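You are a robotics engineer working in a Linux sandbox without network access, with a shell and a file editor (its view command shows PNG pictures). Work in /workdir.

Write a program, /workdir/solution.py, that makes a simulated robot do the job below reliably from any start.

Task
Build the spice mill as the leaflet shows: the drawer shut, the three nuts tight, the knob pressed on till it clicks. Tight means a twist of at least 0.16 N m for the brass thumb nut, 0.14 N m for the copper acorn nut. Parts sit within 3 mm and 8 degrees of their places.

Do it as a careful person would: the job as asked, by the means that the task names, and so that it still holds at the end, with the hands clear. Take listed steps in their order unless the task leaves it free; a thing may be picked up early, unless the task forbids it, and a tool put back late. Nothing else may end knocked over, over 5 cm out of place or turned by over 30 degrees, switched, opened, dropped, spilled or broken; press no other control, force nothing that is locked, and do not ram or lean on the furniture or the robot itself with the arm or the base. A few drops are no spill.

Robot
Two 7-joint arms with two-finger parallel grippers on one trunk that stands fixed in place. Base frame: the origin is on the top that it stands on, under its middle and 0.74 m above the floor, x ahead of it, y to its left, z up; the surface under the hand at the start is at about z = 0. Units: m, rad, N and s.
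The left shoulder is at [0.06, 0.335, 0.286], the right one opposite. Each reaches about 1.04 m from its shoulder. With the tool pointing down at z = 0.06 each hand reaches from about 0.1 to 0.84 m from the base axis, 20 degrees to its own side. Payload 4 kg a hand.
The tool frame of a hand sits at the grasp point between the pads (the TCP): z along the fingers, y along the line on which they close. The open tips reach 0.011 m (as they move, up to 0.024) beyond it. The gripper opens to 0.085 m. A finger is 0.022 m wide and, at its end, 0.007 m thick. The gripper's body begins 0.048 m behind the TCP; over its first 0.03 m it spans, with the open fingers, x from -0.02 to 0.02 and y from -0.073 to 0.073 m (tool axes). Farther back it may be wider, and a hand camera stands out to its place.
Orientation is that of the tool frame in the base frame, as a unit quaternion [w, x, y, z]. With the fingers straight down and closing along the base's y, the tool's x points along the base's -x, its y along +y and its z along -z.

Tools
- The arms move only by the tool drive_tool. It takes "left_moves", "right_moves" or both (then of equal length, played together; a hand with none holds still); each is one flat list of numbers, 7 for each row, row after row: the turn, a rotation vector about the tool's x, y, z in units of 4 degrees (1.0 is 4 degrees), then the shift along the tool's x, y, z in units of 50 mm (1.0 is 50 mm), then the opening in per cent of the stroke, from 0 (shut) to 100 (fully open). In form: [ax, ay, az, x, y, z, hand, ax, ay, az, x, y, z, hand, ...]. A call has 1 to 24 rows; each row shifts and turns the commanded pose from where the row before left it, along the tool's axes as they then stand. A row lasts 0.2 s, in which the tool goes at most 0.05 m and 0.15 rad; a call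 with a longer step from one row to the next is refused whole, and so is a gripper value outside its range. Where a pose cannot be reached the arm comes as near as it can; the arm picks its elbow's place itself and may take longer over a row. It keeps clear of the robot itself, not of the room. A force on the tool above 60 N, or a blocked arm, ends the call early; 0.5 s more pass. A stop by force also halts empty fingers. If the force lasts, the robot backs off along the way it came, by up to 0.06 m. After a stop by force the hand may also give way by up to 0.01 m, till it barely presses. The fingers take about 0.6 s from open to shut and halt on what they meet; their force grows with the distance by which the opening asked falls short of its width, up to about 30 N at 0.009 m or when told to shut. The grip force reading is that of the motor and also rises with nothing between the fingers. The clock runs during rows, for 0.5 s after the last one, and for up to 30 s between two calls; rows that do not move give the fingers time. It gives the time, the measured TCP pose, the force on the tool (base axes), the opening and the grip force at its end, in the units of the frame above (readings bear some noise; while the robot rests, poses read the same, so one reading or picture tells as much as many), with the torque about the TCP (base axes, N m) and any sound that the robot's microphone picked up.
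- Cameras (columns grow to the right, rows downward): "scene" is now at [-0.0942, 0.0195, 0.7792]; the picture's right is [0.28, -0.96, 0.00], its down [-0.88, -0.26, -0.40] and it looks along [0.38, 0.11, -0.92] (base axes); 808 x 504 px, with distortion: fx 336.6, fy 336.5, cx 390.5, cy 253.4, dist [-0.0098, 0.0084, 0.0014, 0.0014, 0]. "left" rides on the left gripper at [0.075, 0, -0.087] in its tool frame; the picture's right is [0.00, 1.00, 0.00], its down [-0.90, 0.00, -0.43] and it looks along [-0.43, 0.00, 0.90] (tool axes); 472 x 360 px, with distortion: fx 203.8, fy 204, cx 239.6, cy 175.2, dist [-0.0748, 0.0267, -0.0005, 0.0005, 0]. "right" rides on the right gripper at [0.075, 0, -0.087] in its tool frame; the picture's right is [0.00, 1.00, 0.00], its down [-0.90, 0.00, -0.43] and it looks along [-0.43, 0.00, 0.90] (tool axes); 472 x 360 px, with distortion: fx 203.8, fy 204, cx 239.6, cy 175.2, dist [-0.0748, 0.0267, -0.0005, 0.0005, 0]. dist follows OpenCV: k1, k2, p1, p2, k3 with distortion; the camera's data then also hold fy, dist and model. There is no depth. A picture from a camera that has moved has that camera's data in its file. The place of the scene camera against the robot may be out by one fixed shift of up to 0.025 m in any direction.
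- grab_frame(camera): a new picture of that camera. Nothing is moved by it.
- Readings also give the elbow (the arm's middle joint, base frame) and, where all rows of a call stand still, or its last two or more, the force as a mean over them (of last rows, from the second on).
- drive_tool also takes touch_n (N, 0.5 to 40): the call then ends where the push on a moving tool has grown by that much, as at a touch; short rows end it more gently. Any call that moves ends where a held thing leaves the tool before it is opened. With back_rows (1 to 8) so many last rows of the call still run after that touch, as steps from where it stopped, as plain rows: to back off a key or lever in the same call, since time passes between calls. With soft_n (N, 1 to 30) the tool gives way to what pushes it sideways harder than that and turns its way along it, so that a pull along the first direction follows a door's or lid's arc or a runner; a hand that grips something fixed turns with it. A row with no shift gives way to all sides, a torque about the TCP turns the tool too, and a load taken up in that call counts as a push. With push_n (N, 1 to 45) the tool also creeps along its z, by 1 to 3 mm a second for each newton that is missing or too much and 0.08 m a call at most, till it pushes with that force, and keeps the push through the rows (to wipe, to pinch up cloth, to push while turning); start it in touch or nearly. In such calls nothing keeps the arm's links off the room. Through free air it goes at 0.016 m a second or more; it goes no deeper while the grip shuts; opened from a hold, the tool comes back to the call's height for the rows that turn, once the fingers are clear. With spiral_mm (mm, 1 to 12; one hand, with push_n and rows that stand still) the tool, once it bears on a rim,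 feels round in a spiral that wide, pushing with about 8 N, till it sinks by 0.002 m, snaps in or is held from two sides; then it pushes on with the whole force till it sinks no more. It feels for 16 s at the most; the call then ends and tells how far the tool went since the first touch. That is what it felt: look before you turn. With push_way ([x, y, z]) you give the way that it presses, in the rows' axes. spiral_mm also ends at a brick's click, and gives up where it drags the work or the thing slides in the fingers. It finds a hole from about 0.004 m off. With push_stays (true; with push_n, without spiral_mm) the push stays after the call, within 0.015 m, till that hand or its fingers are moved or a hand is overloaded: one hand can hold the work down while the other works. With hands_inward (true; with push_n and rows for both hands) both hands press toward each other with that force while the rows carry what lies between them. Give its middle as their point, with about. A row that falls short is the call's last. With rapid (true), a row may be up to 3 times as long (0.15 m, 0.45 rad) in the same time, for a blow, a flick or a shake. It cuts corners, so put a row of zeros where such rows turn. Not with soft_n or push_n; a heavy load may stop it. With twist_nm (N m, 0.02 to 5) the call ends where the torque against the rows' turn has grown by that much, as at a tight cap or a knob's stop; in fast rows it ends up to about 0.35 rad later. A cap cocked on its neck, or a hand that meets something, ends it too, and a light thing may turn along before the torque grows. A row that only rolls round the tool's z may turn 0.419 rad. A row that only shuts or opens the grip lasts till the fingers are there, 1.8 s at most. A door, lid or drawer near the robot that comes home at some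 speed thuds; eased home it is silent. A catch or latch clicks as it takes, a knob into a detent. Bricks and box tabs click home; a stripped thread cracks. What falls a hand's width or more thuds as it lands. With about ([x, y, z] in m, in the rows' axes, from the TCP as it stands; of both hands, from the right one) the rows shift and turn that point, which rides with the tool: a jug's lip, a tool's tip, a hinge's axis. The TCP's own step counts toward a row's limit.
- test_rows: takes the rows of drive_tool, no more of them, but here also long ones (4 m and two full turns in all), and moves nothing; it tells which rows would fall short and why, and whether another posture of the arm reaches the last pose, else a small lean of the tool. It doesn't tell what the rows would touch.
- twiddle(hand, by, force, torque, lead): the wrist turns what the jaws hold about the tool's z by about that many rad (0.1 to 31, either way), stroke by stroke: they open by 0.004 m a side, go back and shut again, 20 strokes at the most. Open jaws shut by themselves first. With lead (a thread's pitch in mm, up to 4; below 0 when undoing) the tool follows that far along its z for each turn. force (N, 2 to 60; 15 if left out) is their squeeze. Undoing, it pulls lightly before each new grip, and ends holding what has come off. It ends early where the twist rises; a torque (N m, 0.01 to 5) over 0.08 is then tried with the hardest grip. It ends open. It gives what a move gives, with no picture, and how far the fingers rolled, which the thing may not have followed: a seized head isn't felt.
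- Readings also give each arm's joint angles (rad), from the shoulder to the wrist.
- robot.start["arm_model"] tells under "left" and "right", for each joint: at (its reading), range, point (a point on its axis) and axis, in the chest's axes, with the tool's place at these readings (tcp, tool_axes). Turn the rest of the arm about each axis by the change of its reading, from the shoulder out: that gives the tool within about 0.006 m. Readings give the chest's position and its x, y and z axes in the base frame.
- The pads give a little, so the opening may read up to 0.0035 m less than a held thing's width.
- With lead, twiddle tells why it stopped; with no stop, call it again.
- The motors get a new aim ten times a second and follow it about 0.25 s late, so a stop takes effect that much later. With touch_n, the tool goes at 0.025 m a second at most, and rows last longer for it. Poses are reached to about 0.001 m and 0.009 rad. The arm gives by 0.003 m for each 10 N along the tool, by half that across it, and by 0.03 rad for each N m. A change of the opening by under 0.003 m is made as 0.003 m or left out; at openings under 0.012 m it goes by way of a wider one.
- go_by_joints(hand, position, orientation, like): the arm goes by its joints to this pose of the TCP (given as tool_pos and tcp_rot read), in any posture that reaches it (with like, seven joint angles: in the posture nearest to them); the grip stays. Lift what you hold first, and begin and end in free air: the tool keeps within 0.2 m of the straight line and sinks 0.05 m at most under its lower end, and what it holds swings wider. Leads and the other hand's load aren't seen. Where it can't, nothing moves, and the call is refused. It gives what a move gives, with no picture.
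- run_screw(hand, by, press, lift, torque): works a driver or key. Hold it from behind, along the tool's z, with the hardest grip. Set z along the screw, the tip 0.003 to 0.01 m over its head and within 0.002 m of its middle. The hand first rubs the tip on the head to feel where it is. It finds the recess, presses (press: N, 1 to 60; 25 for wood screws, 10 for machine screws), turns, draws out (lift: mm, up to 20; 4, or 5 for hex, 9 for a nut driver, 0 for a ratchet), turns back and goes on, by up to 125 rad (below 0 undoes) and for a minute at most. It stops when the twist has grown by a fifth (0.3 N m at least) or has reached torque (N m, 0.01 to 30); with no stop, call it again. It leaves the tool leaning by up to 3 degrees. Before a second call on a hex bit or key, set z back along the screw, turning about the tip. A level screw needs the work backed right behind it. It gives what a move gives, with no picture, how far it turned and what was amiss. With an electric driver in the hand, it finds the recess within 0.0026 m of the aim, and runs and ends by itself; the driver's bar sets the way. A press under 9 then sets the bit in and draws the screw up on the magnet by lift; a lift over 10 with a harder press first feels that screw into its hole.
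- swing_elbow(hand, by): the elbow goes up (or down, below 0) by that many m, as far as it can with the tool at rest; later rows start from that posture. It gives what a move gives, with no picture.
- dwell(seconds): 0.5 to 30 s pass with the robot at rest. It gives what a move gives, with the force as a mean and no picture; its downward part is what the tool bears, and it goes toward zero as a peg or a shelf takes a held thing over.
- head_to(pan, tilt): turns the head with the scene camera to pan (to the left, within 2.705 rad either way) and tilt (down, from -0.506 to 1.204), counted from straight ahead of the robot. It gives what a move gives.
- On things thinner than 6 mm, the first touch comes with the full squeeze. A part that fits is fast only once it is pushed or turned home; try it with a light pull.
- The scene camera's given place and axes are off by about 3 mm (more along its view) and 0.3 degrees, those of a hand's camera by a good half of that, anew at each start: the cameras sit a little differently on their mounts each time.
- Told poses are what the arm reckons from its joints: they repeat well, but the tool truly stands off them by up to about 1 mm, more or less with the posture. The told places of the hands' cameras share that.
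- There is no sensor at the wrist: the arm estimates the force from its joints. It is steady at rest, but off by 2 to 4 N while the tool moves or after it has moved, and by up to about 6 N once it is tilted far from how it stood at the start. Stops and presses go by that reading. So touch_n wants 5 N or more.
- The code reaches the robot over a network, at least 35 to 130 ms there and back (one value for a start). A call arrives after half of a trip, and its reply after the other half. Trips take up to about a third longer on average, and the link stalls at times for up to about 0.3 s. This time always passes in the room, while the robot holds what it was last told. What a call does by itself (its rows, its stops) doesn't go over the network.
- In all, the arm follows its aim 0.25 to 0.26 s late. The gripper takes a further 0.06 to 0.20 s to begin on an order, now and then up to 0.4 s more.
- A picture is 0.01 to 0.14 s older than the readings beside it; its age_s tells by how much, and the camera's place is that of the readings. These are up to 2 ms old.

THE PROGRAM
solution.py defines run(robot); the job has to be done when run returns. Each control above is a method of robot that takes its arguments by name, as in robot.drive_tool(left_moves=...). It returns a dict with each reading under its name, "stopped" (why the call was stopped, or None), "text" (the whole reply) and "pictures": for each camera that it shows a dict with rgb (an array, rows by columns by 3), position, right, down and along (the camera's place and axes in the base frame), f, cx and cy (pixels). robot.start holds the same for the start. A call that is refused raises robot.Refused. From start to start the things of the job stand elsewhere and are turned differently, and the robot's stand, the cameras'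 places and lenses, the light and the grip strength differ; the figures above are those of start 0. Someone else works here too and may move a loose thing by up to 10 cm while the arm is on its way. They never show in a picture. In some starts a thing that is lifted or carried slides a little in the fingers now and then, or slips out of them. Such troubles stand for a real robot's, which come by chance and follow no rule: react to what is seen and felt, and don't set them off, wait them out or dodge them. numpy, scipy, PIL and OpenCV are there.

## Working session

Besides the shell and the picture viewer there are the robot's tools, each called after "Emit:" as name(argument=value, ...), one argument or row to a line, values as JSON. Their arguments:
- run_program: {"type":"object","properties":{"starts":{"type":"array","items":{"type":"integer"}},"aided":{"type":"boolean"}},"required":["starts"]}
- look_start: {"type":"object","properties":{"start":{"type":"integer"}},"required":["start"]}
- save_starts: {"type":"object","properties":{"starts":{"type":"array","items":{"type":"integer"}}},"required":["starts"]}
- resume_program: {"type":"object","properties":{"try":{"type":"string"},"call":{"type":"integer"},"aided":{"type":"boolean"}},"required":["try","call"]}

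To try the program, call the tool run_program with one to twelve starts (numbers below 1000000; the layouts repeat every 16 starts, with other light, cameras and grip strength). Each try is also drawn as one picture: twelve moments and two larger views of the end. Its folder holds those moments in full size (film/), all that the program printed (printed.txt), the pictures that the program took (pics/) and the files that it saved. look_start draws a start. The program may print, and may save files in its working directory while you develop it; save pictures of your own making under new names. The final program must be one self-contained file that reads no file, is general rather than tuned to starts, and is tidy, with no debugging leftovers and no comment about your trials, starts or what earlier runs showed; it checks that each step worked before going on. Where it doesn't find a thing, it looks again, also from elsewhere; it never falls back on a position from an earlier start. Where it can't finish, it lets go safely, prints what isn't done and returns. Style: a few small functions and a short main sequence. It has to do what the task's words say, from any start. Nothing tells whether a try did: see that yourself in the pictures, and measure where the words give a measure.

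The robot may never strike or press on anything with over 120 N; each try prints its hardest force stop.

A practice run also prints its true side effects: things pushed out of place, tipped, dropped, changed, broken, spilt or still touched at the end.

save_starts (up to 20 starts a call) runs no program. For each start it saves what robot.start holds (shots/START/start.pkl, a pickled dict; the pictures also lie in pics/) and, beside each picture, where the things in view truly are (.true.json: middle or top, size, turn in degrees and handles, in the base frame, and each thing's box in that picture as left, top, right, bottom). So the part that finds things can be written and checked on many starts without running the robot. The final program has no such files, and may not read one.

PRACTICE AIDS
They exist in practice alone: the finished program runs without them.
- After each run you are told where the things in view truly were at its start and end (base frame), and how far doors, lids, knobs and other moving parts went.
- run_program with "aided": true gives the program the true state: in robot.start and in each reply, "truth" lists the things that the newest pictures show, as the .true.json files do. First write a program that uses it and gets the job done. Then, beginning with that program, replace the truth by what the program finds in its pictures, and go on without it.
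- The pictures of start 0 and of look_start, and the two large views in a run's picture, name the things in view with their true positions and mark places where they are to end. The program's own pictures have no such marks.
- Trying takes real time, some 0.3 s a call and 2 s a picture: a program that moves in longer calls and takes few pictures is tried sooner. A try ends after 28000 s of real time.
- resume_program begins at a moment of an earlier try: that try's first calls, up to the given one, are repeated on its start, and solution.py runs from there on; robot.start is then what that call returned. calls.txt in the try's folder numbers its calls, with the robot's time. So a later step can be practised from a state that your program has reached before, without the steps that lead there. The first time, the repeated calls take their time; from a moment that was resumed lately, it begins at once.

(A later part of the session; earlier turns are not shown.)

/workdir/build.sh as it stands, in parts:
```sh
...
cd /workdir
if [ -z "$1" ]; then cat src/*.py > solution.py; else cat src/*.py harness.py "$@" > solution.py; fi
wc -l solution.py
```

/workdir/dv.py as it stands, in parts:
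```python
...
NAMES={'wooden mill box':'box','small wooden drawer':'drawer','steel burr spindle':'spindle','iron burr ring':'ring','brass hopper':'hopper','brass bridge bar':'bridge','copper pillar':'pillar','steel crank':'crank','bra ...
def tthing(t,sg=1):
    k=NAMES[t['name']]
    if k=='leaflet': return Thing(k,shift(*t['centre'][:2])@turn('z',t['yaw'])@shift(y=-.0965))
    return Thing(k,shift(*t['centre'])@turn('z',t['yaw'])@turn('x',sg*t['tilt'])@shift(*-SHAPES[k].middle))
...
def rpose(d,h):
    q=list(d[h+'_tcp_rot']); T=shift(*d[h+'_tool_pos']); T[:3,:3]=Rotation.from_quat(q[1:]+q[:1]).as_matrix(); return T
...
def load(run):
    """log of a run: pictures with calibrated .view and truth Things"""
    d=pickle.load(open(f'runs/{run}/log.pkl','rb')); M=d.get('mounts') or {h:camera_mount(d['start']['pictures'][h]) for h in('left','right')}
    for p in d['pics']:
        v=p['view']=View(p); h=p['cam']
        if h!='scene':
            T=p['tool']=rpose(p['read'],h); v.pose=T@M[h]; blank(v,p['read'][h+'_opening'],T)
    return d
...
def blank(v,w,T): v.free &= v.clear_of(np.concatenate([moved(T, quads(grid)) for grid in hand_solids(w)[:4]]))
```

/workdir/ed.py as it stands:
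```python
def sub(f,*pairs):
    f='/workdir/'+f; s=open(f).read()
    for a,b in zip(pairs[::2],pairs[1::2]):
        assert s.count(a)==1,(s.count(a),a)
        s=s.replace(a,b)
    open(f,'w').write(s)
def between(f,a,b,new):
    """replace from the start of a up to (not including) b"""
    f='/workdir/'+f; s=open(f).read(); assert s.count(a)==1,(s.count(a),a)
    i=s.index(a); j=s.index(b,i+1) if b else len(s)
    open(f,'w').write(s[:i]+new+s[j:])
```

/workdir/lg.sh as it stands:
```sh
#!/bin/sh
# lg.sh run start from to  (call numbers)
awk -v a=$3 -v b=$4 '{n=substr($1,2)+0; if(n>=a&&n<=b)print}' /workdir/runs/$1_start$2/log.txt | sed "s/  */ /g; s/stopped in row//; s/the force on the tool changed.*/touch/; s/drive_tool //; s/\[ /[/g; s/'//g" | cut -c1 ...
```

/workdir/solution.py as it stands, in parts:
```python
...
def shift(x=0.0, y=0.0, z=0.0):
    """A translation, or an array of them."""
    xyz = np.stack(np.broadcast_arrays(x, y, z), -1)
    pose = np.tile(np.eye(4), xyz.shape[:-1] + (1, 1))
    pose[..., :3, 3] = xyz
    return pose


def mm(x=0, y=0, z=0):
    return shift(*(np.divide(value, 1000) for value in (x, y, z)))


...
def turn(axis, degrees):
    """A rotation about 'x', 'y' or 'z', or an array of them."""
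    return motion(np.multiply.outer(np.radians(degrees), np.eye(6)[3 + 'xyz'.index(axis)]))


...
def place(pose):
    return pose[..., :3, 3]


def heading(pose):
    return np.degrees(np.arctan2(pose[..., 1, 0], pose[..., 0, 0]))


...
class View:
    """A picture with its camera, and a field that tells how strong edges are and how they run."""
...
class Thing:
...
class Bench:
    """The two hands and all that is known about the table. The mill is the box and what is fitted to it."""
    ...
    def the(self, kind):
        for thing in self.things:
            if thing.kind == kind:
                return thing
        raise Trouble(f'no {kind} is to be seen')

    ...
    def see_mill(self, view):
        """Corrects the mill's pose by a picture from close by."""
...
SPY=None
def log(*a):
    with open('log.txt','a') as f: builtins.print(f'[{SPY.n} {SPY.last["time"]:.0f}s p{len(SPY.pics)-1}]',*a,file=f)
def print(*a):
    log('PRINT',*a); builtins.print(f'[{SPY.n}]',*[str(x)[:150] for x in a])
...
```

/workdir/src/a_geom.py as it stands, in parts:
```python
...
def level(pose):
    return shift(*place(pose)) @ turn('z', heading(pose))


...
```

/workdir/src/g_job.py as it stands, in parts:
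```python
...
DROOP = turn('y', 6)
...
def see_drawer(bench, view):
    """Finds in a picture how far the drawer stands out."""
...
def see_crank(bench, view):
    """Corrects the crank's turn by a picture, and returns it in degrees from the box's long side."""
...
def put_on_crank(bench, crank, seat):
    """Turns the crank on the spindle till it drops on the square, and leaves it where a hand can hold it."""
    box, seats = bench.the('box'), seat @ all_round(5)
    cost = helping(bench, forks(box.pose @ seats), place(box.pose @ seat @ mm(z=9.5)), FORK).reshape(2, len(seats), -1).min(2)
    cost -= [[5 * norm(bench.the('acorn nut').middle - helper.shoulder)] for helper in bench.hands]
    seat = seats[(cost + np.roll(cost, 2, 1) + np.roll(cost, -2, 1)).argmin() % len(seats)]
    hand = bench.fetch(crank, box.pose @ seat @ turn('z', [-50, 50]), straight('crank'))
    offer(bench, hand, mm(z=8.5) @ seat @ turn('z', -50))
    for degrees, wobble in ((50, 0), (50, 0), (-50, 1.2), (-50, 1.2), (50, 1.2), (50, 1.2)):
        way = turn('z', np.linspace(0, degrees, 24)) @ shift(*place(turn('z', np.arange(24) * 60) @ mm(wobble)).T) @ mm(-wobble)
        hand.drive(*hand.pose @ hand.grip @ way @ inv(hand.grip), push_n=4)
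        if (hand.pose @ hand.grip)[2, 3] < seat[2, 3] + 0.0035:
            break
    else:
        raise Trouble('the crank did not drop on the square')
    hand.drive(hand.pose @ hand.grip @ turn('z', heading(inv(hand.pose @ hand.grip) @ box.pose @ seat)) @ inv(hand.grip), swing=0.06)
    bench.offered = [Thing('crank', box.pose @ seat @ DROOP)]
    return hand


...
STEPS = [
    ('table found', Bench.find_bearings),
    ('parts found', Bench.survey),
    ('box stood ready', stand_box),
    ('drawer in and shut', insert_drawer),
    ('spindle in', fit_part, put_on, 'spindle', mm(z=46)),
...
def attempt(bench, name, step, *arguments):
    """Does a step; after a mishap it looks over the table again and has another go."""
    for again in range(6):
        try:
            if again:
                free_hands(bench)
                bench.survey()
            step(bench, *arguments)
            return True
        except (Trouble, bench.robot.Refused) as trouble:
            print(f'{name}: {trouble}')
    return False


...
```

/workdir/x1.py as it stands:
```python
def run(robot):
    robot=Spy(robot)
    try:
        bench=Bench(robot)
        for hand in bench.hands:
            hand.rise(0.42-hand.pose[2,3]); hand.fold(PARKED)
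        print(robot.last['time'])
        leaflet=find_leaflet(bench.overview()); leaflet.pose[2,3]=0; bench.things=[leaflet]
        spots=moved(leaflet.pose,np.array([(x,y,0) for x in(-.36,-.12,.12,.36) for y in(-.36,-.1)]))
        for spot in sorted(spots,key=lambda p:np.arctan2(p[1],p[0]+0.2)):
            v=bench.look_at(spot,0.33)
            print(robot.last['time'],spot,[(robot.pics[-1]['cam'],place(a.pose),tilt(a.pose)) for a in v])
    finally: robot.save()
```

```bash
cd /workdir && python - <<'E'
from ed import *
sub('src/g_job.py',"""        way = turn('z', np.linspace(0, degrees, 24)) @ shift(*place(turn('z', np.arange(24) * 60) @ mm(wobble)).T) @ mm(-wobble)
""","""        rows = np.arange(1, 25)
        way = turn('z', degrees * rows / 24) @ mm(wobble * np.sin(rows * np.pi / 3), wobble * np.sin(rows * np.pi / 4))
""")
E
cat > rs.py <<'E'
"""rs.py RUNDIR 'first step' nsteps [attempts] : solution.py that resumes at that step"""
import sys,pickle,os
d=pickle.load(open(f'runs/{sys.argv[1]}/log.pkl','rb')); n,things,hands=d['marks'][sys.argv[2]]
open('x1.py','w').write(f'''
MOUNTS={ {h:m.tolist() for h,m in d['mounts'].items()} }
def camera_mount(p): return np.array(MOUNTS[p])
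_init2=Bench.__init__
def init2(self,robot):
    robot.start=dict(robot.start,pictures={{'left':'left','right':'right'}}); SPY.n={n}
    _init2(self,robot); self.fixed=[]
    for k,p,g in {things}: getattr(self,g).append(Thing(k,np.array(p)))
    for h,s in zip(self.hands,{[tuple(map(float,h)) for h in hands]}): h.parked,h.home,h.asked=bool(s[0]),s[1],s[2]
Bench.__init__=init2
i=[s[0] for s in STEPS].index({sys.argv[2]!r}); STEPS=STEPS[i:i+{sys.argv[3]}]
''')
os.system('./build.sh x1.py')
if len(sys.argv)>4:
    s=open('solution.py').read().replace('for again in range(6)',f'for again in range({sys.argv[4]})'); open('solution.py','w').write(s)
print('call',n)
E
cat > t13.py <<'E'
# see_drawer / see_crank offline
from dv import *
import dv
_fit=dv.fit; RT=[]
def fit2(*a,**k): r=_fit(*a,**k); RT.append(r); return r
dv.fit=fit2
for r in sorted(sum([glob.glob(f'runs/{a}_*') for a in sys.argv[1:]],[])):
    d=pickle.load(open(r+'/log.pkl','rb')); out=[]
    for i,p in enumerate(d['pics']):
        kinds=[a for a,b,c in p['things'] if c]
        w='drawer' if 'shut_drawer' in p['why'] else 'crank' if 'crank' in kinds and ('tighten' in p['why'] or 'turn_crank' in p['why'] or p['why'][-2:]==['offer','carry'] and 'acorn nut' in kinds) else ''
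        if not w: continue
        h=p['cam']; T=rpose(p['read'],h); v=View(p); v.pose=T@d['mounts'][h]; blank(v,p['read'][h+'_opening'],T)
        b=Bench.__new__(Bench); b.fixed=[]; b.offered=[]; b.mill=[Thing(a,x) for a,x,c in p['things'] if c]; b.loose=[Thing(a,x) for a,x,c in p['things'] if not c]
        X={t.kind:t for t in [tthing(x) for x in p['truth'] if x['name'] in NAMES]}
        try:
            b.see_mill(v); RT.clear()
            if w=='drawer': e=see_drawer(b,v); out.append(f"D{1000*e:.1f}/{-18-1000*(inv(X['box'].pose)@X['drawer'].pose)[1,3]:.1f} {max(RT):.2f}")
            else:
                if 'tighten' in p['why']: b.the('crank').pose=level(b.the('crank').pose)@DROOP
                e=see_crank(b,v); out.append(f"C{i}:{e:.0f}/{heading(inv(X['box'].pose)@X['crank'].pose):.0f} {max(RT):.2f}{'W'*(len(RT)>2)}")
        except (Trouble,KeyError) as e: out.append(f'{i} {e} {max(RT,default=0):.2f}')
    print(r[14:],' | '.join(out))
E
python t13.py 026
```

```text
16 
17 D53.1/54.2 0.33 | D-1.2/-0.5 0.31
19 48 the drawer is not in the box 0.13
22 D54.8/54.7 0.21 | D0.3/-0.3 0.30
23 D49.4/49.7 0.33 | D0.9/-0.3 0.31
24 D41.3/41.5 0.34 | D0.6/-1.0 0.22
26 D50.1/49.6 0.36 | D-0.6/0.0 0.29 | C66:-137/-138 0.41 | C67:-138/-139 0.39 | C68:-38/-39 0.33 | C69:-0/-1 0.29 | C72:-1/-1 0.28 | C75:1/1 0.29 | D5.0/6.2 0.35 | D-2.3/0.1 0.31
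27 D56.3/50.2 0.20 | D-1.0/-0.7 0.27 | C93:123/124 0.33
28 D48.6/48.9 0.24 | D-1.4/-1.0 0.31 | C78:-151/-152 0.44 | C79:-153/-153 0.45 | C80:-53/-53 0.32 | C81:-0/0 0.27 | C84:-1/0 0.33 | C87:0/0 0.32 | D-0.8/1.2 0.31 | D-1.6/-0.5 0.30
29 D59.0/56.3 0.30 | D1.4/-1.0 0.22 | C69:51/51 0.24W | C70:170/171 0.35W | C71:137/137 0.36W | C72:86/85 0.26W | C73:74/72 0.24W | 74 the crank is not to be seen 0.16 | C75:44/41 0.23W | C84:25/24 0.37W | C85:18/16 0.34W | C86:-1/-1 0.35 | C89:-0/-1 0.29
30 D51.4/50.6 0.31 | D0.0/-0.5 0.21 | C83:156/156 0.35 | C92:177/176 0.42W | C93:-179/-179 0.40W | C94:-79/-79 0.31 | C95:-1/0 0.35 | C102:-0/0 0.31 | C105:0/1 0.33 | D3.0/2.2 0.36 | D0.9/-0.7 0.33
31 D50.9/51.3 0.37 | D0.7/-0.5 0.32
```

```bash
cd /workdir && python rs.py 026_start22 'first thumb nut on' 12 2
```

```text
1565 solution.py
call 369
```

Emit:
resume_program(
  try="026_start22",
  call=369,
  aided=true,
)

```text
start 22: the program ran to its end; ended at 1681 s after 435 calls; force stops 0; side effects: none; picture: runs/027_start22/film.png
truly, at the start (base frame, m): wooden mill box middle [0.279, -0.032, 0.064], turned -66.0 degrees; small wooden drawer middle [0.325, 0.198, 0.02], turned 150.0 degrees; steel burr spindle middle [0.352, -0.124, 0.013], turned -175.0 degrees; iron burr ring middle [0.141, 0.144, 0.011], turned -145.0 degrees; brass hopper middle [0.435, 0.395, 0.019], turned 148.0 degrees; brass bridge bar middle [0.413, -0.098, 0.022], turned -78.0 degrees; copper pillar middle [0.305, 0.306, 0.02], turned -56.0 degrees; copper pillar middle [0.406, 0.053, 0.02], turned 98.0 degrees; steel crank middle [0.45, 0.125, 0.012], turned -112.0 degrees; brass thumb nut middle [0.661, -0.287, 0.008], turned 36.0 degrees; brass thumb nut middle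 [0.332, 0.104, 0.008], turned -165.0 degrees; copper acorn nut middle [0.471, -0.263, 0.012], turned 27.0 degrees; black crank knob middle [0.2, -0.259, 0.016], turned 118.0 degrees; leaflet middle [0.615, 0.143, 0.133], turned -81.0 degrees; wooden parts board middle [0.463, -0.101, 0.011], turned -78.0 degrees
truly, at the end (base frame, m): wooden mill box middle [0.297, -0.076, 0.064], turned 15.0 degrees; small wooden drawer middle [0.301, -0.093, 0.028], turned 15.0 degrees; steel burr spindle middle [0.298, -0.075, 0.102], turned -82.0 degrees; iron burr ring middle [0.297, -0.075, 0.071], turned 178.0 degrees; brass hopper middle [0.297, -0.075, 0.094], turned 93.0 degrees; brass bridge bar middle [0.297, -0.075, 0.117], turned -165.0 degrees; copper pillar middle [0.345, -0.063, 0.092], turned -96.0 degrees; copper pillar middle [0.249, -0.088, 0.092], turned -31.0 degrees; steel crank middle [0.333, -0.066, 0.153], turned 14.0 degrees; brass thumb nut middle [0.345, -0.063, 0.128], turned 133.0 degrees; brass thumb nut middle [0.249, -0.088, 0.128], turned -112.0 degrees; copper acorn nut middle [0.299, -0.075, 0.164], turned -81.0 degrees; black crank knob middle [0.369, -0.057, 0.166], turned 154.0 degrees
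```

```bash
cd /workdir; ./lg.sh 027 22 0 900 150 | grep -v "pick\|carry" | sed 's/{}//; s/the twist at the wrist rose to the torque asked for/ROSE/'
```

```text
[369 609s p-1] STEP first thumb nut on
[387 632s p2] see_mill 0.27 err [-0.9 0.2 -1.2] yaw -0.1
[392 636s p2] right {touch_n: 6} [0.348, -0.0635, 0.1559] [0.7, 0.7, 1.8] 0.0228  4 (right hand): touch
[392 636s p2] lower left 0.0 tilt 0
[393 644s p2] twiddle right  [0.3482, -0.0628, 0.1556] [0.0, -0.4, 1.2] 0.0347 None 1.676 2 -1.569 
[394 647s p2] drift right [0.056, 0.614, -1.025, 1.892, 0.625, 0.997, 1.147]
[395 649s p2] joints swing_elbow right [0.356, 0.449, -0.532, 1.899, 0.288, 0.873, 1.471]
[397 659s p2] twiddle right  [0.3491, -0.064, 0.1528] [-0.4, 0.3, 0.8] 0.0343 None 3.264 2 -1.407 
[399 664s p2] joints swing_elbow right [0.386, 0.442, -0.485, 1.909, 0.269, 0.853, 1.433]
[403 667s p3] see_mill 0.32 err [-0.6 -0.2 -0.8] yaw -0.2
[403 667s p3] fit_part thumb nut 0.27 moved [-0.6 0.4 0.4] 0.0 err [-1.1 -0.2 1.7]
[403 667s p3] STEP first thumb nut tight
[407 674s p4] see_mill 0.30 err [-1.2 0.1 -1.2] yaw -0.2
[415 695s p4] left {touch_n: 6} [0.351, -0.0099, 0.0946] [0.6, 2.5, 1.4] 0.0  5 (left hand): touch
[416 697s p4] left {push_n: 14} [0.3508, -0.0099, 0.0944] [-0.1, 5.2, 15.4] 0.0 None 
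[417 704s p4] twiddle right  [0.3483, -0.0633, 0.1495] [-0.1, 0.8, 1.0] 0.0343 None 1.763 2 -1.583 
[419 710s p4] joints swing_elbow right [0.536, 0.419, -0.279, 1.916, 0.155, 0.827, 1.511]
[420 720s p4] twiddle right  [0.3484, -0.0635, 0.1491] [0.6, 0.5, 2.2] 0.0343 None 3.316 2 -1.468 
[422 725s p4] joints swing_elbow right [0.51, 0.424, -0.314, 1.916, 0.173, 0.829, 1.452]
[423 734s p4] twiddle right  [0.3487, -0.0638, 0.1484] [-0.1, 0.7, 0.4] 0.0343 None 3.246 2 -1.463 
[425 740s p4] joints swing_elbow right [0.443, 0.438, -0.403, 1.915, 0.225, 0.834, 1.414]
[427 750s p4] twiddle right  [0.3483, -0.0633, 0.1488] [1.6, -0.1, 0.1] 0.0343 None 3.211 2 -1.45 
[429 755s p4] joints swing_elbow right [0.511, 0.422, -0.309, 1.916, 0.166, 0.827, 1.508]
[430 764s p4] twiddle right  [0.3488, -0.0638, 0.1484] [0.6, 1.2, 0.6] 0.0347 None 3.316 2 -1.463 
[432 770s p4] joints swing_elbow right [0.449, 0.435, -0.394, 1.918, 0.22, 0.829, 1.407]
[434 780s p4] twiddle right  [0.3482, -0.0632, 0.1486] [1.8, 0.1, 0.0] 0.0347 None 3.211 2 -1.449 
[436 785s p4] joints swing_elbow right [0.511, 0.426, -0.314, 1.913, 0.176, 0.833, 1.477]
[437 794s p4] twiddle right  [0.3489, -0.0641, 0.1482] [-0.3, -0.4, 1.5] 0.0343 None 3.281 2 -1.454 
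[439 800s p4] joints swing_elbow right [0.454, 0.436, -0.389, 1.915, 0.218, 0.834, 1.415]
[441 810s p4] twiddle right  [0.348, -0.0633, 0.1484] [1.0, 0.8, 1.2] 0.0326 None 3.211 2 -1.442 
[443 815s p4] joints swing_elbow right [0.545, 0.419, -0.265, 1.92, 0.147, 0.82, 1.517]
[445 825s p4] twiddle right  [0.3485, -0.0645, 0.1482] [0.5, -0.7, 2.1] 0.034 None 3.316 2 -1.475 
[447 831s p4] joints swing_elbow right [0.581, 0.412, -0.215, 1.92, 0.117, 0.822, 1.501]
[448 841s p4] twiddle right  [0.348, -0.0634, 0.1477] [1.2, 0.1, 1.3] 0.034 None 3.299 2 -1.489 
[450 846s p4] joints swing_elbow right [0.351, 0.466, -0.536, 1.908, 0.307, 0.855, 1.304]
[452 860s p4] twiddle right  [0.3486, -0.0638, 0.1485] [0.6, 0.5, -0.6] 0.0337 ROSE 0.908 2 1.052 
[462 877s p4] STEP second thumb nut on
[465 880s p4] joints swing_elbow right [0.346, 0.4, -0.541, 1.857, 0.257, 0.956, 1.805]
[481 903s p7] see_mill 0.34 err [-1. 1.2 -0.7] yaw -0.3
[484 906s p7] right {touch_n: 6} [0.2515, -0.0906, 0.1561] [0.6, -0.1, 1.5] 0.0224  3 (right hand): touch
[484 906s p7] lower left -1.1 tilt 0
[485 913s p7] twiddle right  [0.2515, -0.0905, 0.1557] [0.8, 0.1, 0.0] 0.034 None 1.71 2 -1.728 
[486 916s p7] drift right [-0.07, 0.642, -1.395, 2.149, 0.763, 1.009, 0.867]
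[487 919s p7] joints swing_elbow right [0.44, 0.269, -0.538, 2.157, 0.19, 0.759, 1.508]
[489 929s p7] twiddle right  [0.2515, -0.0903, 0.1527] [0.2, -0.2, 1.7] 0.0347 None 3.281 2 -1.566 
[491 935s p7] joints swing_elbow right [0.452, 0.274, -0.529, 2.164, 0.201, 0.747, 1.578]
[495 938s p8] see_mill 0.31 err [-1.1 0.6 -1. ] yaw -0.3
[495 938s p8] fit_part thumb nut 0.40 moved [0.1 0.4 0.7] 0.0 err [-1.2 -0.6 1.7]
[495 938s p8] STEP second thumb nut tight
[500 946s p9] see_mill 0.34 err [-0.7 1.8 -0.8] yaw -0.5
[508 966s p9] left {touch_n: 6} [0.3437, -0.0169, 0.0979] [-0.3, 0.9, 1.6] 0.0  7 (left hand): touch
[509 967s p9] left {push_n: 14} [0.3436, -0.017, 0.0978] [-2.4, 3.4, 14.3] 0.0 None 
[510 974s p9] twiddle right  [0.2505, -0.0892, 0.149] [1.2, 0.8, 0.7] 0.0347 None 1.571 2 -1.656 
[512 980s p9] joints swing_elbow right [0.485, 0.284, -0.501, 2.168, 0.204, 0.737, 1.557]
[514 990s p9] twiddle right  [0.2505, -0.0893, 0.1491] [0.5, -0.2, 1.0] 0.0343 None 3.351 2 -1.564 
[516 997s p9] joints swing_elbow right [0.733, 0.248, -0.199, 2.178, 0.073, 0.721, 1.702]
[517 1006s p9] twiddle right  [0.2504, -0.0894, 0.1488] [1.2, 0.0, 0.7] 0.0343 None 3.508 2 -1.627 
[519 1012s p9] joints swing_elbow right [0.461, 0.284, -0.527, 2.173, 0.213, 0.73, 1.478]
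[521 1022s p9] twiddle right  [0.2497, -0.0886, 0.1488] [0.0, -0.9, 0.5] 0.0343 None 3.281 2 -1.562 
[523 1028s p9] joints swing_elbow right [0.496, 0.283, -0.489, 2.166, 0.194, 0.737, 1.573]
[525 1038s p9] twiddle right  [0.2514, -0.0898, 0.1494] [1.0, 0.1, 0.6] 0.0347 None 3.368 2 -1.571 
[527 1043s p9] joints swing_elbow right [0.316, 0.323, -0.712, 2.166, 0.305, 0.752, 1.459]
[529 1053s p9] twiddle right  [0.2494, -0.0888, 0.1497] [0.6, -1.0, 0.5] 0.034 None 3.246 2 -1.48 
[531 1059s p9] joints swing_elbow right [0.471, 0.284, -0.524, 2.164, 0.211, 0.742, 1.587]
[532 1069s p9] twiddle right  [0.2513, -0.0899, 0.1494] [-0.3, -0.3, 1.3] 0.034 None 3.386 2 -1.546 
[534 1074s p9] joints swing_elbow right [0.581, 0.262, -0.382, 2.175, 0.155, 0.728, 1.613]
[535 1084s p9] twiddle right  [0.2495, -0.0889, 0.1491] [0.1, -0.5, 0.1] 0.0347 None 3.421 2 -1.616 
[537 1090s p9] joints swing_elbow right [0.37, 0.312, -0.661, 2.164, 0.291, 0.75, 1.457]
[538 1099s p9] twiddle right  [0.2508, -0.0895, 0.1484] [0.3, -0.2, 0.7] 0.0347 None 3.264 2 -1.494 
[540 1105s p9] joints swing_elbow right [0.819, 0.244, -0.093, 2.178, 0.035, 0.721, 1.777]
[542 1123s p9] twiddle right  [0.2503, -0.0896, 0.1492] [0.6, 1.4, 1.3] 0.034 ROSE 2.932 3 -0.429 
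[544 1127s p9] joints swing_elbow right [0.316, 0.319, -0.719, 2.168, 0.312, 0.752, 1.374]
[552 1140s p9] STEP crank on
[554 1144s p9] joints swing_elbow right [0.726, 0.169, -0.199, 2.119, 0.047, 0.853, 1.662]
[578 1185s p11] joints swing_elbow left [0.826, 0.503, -0.314, 1.573, 0.162, 1.089, 1.689]
[580 1186s p12] see_mill 0.36 err [-0.8 0.3 -0.6] yaw -0.1
[583 1190s p12] lower left -1.2 tilt 0
[584 1195s p12] left {push_n: 4} [0.2989, -0.076, 0.177] [-1.6, 1.1, 4.4] 0.018 None 
[585 1200s p12] left {push_n: 4} [0.2987, -0.0758, 0.169] [-1.0, 1.9, 4.7] 0.018 None 
[590 1208s p13] see_mill 0.31 err [-0.3 0.7 -1.2] yaw -0.2
[590 1208s p13] fit_part crank 0.31 moved [-2.8 2.3 0.7] 6.1 err [-0.3 -0.5 -0.3] yaw -0.1 tilt 6.0/6
[590 1208s p13] STEP acorn nut on
[617 1245s p16] see_mill 0.31 err [-0.4 0.5 -1. ] yaw 0.2
[620 1248s p16] right {touch_n: 6} [0.2997, -0.0748, 0.1854] [0.4, -0.6, 2.6] 0.0207  4 (right hand): touch
[620 1248s p16] lower left -0.7 tilt 0
[626 1267s p16] twiddle right  [0.2991, -0.0756, 0.1849] [-0.4, -1.2, 0.5] 0.0313 None 1.641 2 -1.679 
[628 1274s p16] joints swing_elbow right [0.606, 0.267, -0.258, 1.993, 0.093, 0.892, 1.716]
[631 1285s p16] twiddle right  [0.2989, -0.0762, 0.1832] [1.2, -0.8, 1.1] 0.032 None 3.526 2 -1.66 
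[633 1291s p16] joints swing_elbow right [0.487, 0.284, -0.4, 1.998, 0.141, 0.883, 1.602]
[643 1305s p17] see_mill 0.31 err [-0.1 -0.1 -0.6] yaw -0.1
[643 1305s p17] fit_part acorn nut 0.15 moved [-1. 0.1 -1.6] 0.0 err [-2.1 -2. -0.7] tilt 0.0/1
[656 1325s p20] find_on_mill acorn nut [0.4 2.4 -0.4] err [-0.7 0.3 0.5] tilt 0.5/1
[656 1325s p20] STEP acorn nut tight
[660 1329s p21] see_mill 0.32 err [-0.7 0.5 -0.5] yaw -0.0
[660 1329s p21] see_crank 53.0 err [-1.7 -1.2 -0.3] yaw 0.0 tilt 6.0/6
[668 1353s p21] twiddle right  [0.2983, -0.0751, 0.181] [0.3, 0.5, 0.7] 0.032 None 1.71 2 -1.709 
[670 1359s p21] joints swing_elbow right [0.368, 0.309, -0.555, 1.998, 0.204, 0.885, 1.555]
[671 1369s p21] twiddle right  [0.2986, -0.0763, 0.1805] [0.4, -0.4, 1.5] 0.0309 None 3.351 2 -1.578 
[673 1374s p21] joints swing_elbow right [0.328, 0.319, -0.602, 1.998, 0.223, 0.888, 1.562]
[674 1384s p21] twiddle right  [0.2986, -0.077, 0.1797] [1.5, -0.6, 2.3] 0.0316 None 3.368 2 -1.555 
[676 1390s p21] joints swing_elbow right [0.644, 0.267, -0.204, 2.012, 0.07, 0.866, 1.717]
[678 1401s p21] twiddle right  [0.2988, -0.0766, 0.18] [1.3, -1.0, 0.4] 0.032 None 3.526 2 -1.658 
[680 1406s p21] joints swing_elbow right [0.269, 0.339, -0.686, 1.995, 0.267, 0.899, 1.438]
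[682 1416s p21] twiddle right  [0.299, -0.0775, 0.1807] [0.4, 0.4, 0.4] 0.0313 None 3.246 2 -1.513 
[684 1422s p21] joints swing_elbow right [0.438, 0.295, -0.463, 2.004, 0.169, 0.88, 1.621]
[685 1432s p21] twiddle right  [0.2984, -0.0768, 0.1797] [0.1, -0.6, -0.5] 0.0313 None 3.421 2 -1.602 
[687 1437s p21] joints swing_elbow right [0.429, 0.298, -0.473, 2.0, 0.173, 0.881, 1.597]
[688 1447s p21] twiddle right  [0.2985, -0.0762, 0.1796] [1.3, -0.2, 0.5] 0.032 None 3.403 2 -1.604 
[690 1453s p21] joints swing_elbow right [0.656, 0.272, -0.192, 2.005, 0.065, 0.873, 1.717]
[692 1464s p21] twiddle right  [0.2984, -0.0771, 0.1801] [1.0, 0.1, 0.2] 0.0316 None 3.508 2 -1.662 
[694 1469s p21] joints swing_elbow right [0.335, 0.318, -0.599, 2.002, 0.229, 0.885, 1.496]
[696 1479s p21] twiddle right  [0.2987, -0.077, 0.1805] [0.6, 0.2, 0.1] 0.0309 None 3.281 2 -1.541 
[698 1486s p21] joints swing_elbow right [0.621, 0.271, -0.234, 2.007, 0.082, 0.873, 1.707]
[703 1498s p21] twiddle right  [0.2987, -0.0763, 0.18] [0.6, 0.7, 1.2] 0.032 None 3.508 2 -1.655 
[705 1505s p21] joints swing_elbow right [0.668, 0.269, -0.175, 2.007, 0.059, 0.869, 1.677]
[707 1526s p21] twiddle right  [0.2987, -0.0751, 0.1808] [0.5, -0.3, 0.6] 0.032 None 3.473 3 -1.84 
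[709 1532s p21] joints swing_elbow right [0.347, 0.318, -0.593, 1.998, 0.232, 0.887, 1.52]
[710 1543s p21] twiddle right  [0.2982, -0.0751, 0.1803] [0.2, -0.8, 0.4] 0.0309 ROSE 0.14 2 1.304 
[712 1545s p21] joints swing_elbow right [0.3, 0.335, -0.658, 1.991, 0.262, 0.901, 1.747]
[720 1559s p21] STEP crank along the box
[725 1567s p22] see_mill 0.30 err [-0.4 0.8 -0.9] yaw 0.1
[725 1567s p22] see_crank 48.4 err [-1.3 -0.9 0.1] yaw 0.4 tilt 0.0/1
[736 1582s p23] see_mill 0.33 err [-0.2 1. -1. ] yaw -0.0
[736 1582s p23] see_crank 0.2 err [-1.5 0.4 0. ] yaw 0.1 tilt 0.0/1
[736 1582s p23] STEP knob on
[763 1622s p26] see_mill 0.34 err [0.7 0.9 -0.9] yaw -0.6
[763 1622s p26] see_crank 0.7 err [-0.5 0.3 0.1] yaw 0.0 tilt 0.0/1
[768 1628s p26] lower left -1.7 tilt 0
[772 1631s p27] see_mill 0.34 err [1. 0.8 -1. ] yaw -0.7
[772 1631s p27] fit_part knob 0.44 moved [0. 1.3 -1.6] 0.0 err [-0.4 0.7 -0.1] tilt 0.0/1
[772 1631s p27] STEP knob clicked home
[776 1634s p28] see_mill 0.34 err [0.4 0.8 -1.1] yaw -0.8
[779 1643s p28] left {push_n: 14} [0.3684, -0.0577, 0.2052] [-0.9, 0.4, 13.9] 0.0 None 
[779 1643s p28] heard: snap
[780 1645s p28] STEP crank still along the box
[784 1649s p29] see_mill 0.32 err [0. 1.7 -1.1] yaw -1.0
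[784 1649s p29] see_crank -0.5 err [-0.9 0.1 0.9] yaw -0.6 tilt 0.0/1
[784 1649s p29] STEP drawer still shut
[788 1654s p30] see_mill 0.43 err [-0.1 0.7 -1.4] yaw -0.4
[788 1654s p30] see_drawer 0.8 err [-0.3 0.5 -1.4] yaw 0.6
[796 1666s p31] see_mill 0.42 err [-0.2 1.1 -1.4] yaw -0.2
[796 1666s p31] see_drawer 1.0 err [0.6 -0.3 -1.4] yaw -0.2
[804 1680s p31] END cpu 13.286208102
```

```bash
cd /workdir && cat build.sh && ./build.sh /dev/null && wc -l solution.py src/*.py
```

```text
#!/bin/sh
# build.sh            -> final program ; build.sh x.py -> with the harness and x.py
cd /workdir
if [ -z "$1" ]; then cat src/*.py > solution.py; else cat src/*.py harness.py "$@" > solution.py; fi
wc -l solution.py
1554 solution.py
  1554 solution.py
   105 src/a_geom.py
   124 src/b_shapes.py
   127 src/c_sight.py
   114 src/d_find.py
   260 src/e_arms.py
   304 src/f_bench.py
   440 src/g_job.py
  3028 total
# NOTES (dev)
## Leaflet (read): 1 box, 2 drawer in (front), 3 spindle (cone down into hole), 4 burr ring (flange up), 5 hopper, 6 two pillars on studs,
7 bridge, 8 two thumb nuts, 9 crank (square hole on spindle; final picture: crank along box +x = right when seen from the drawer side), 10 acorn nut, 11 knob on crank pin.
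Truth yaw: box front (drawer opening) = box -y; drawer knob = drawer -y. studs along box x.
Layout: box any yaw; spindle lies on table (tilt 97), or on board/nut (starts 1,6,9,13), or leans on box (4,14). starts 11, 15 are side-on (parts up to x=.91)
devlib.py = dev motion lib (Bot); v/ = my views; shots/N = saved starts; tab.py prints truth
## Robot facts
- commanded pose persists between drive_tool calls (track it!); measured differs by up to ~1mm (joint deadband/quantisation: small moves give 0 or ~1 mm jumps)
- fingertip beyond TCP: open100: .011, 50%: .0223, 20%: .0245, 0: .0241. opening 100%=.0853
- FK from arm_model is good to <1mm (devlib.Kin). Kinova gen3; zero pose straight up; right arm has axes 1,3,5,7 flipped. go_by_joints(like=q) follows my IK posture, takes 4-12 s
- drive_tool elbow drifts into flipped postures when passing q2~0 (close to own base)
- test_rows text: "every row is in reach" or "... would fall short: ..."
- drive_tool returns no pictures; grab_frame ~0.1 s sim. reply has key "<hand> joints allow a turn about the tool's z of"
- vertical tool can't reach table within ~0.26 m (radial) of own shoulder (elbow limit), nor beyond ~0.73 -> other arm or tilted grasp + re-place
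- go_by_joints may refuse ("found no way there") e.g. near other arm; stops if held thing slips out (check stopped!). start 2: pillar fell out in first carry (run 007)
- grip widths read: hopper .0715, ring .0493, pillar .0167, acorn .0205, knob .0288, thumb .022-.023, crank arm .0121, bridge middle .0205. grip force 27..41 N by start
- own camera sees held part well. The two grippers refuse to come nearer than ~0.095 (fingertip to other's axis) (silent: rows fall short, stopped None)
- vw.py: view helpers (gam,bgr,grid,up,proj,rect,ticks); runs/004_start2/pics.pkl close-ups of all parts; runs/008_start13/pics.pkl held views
## Geometry (mm; about truth centres)
box: base plate 132x113x8, body ~117x97, top plate ~127x107 z 62..72, hole d40, bearing disc d25 z~55 w/ funnel d10->5.5, studs d6 at x=+-50 top z127; opening 58 wide z 8..43 in -y face; brass label above it
drawer: body 56 wide y -33..+56, h~32; front plate 68 wide y -39..-33 h39; knob d14 to y=-56 at z~20
spindle (s along axis from centre): pin -56..-49 d5, cone -49..-26 d30->9, shaft d9 to 41.5, square 7 to 50.5, thread d6 to 56. lying: axis dir = truth yaw+-90
bridge 120x20x8, bar 13.5 wide, holes d7.5 at +-50, d12 middle; on board rails z18..26. crank: hub 18sq (hole 7.5sq) at -36, pin d5.5 top z24 at +36 (boss d18), arm 12 wide
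```

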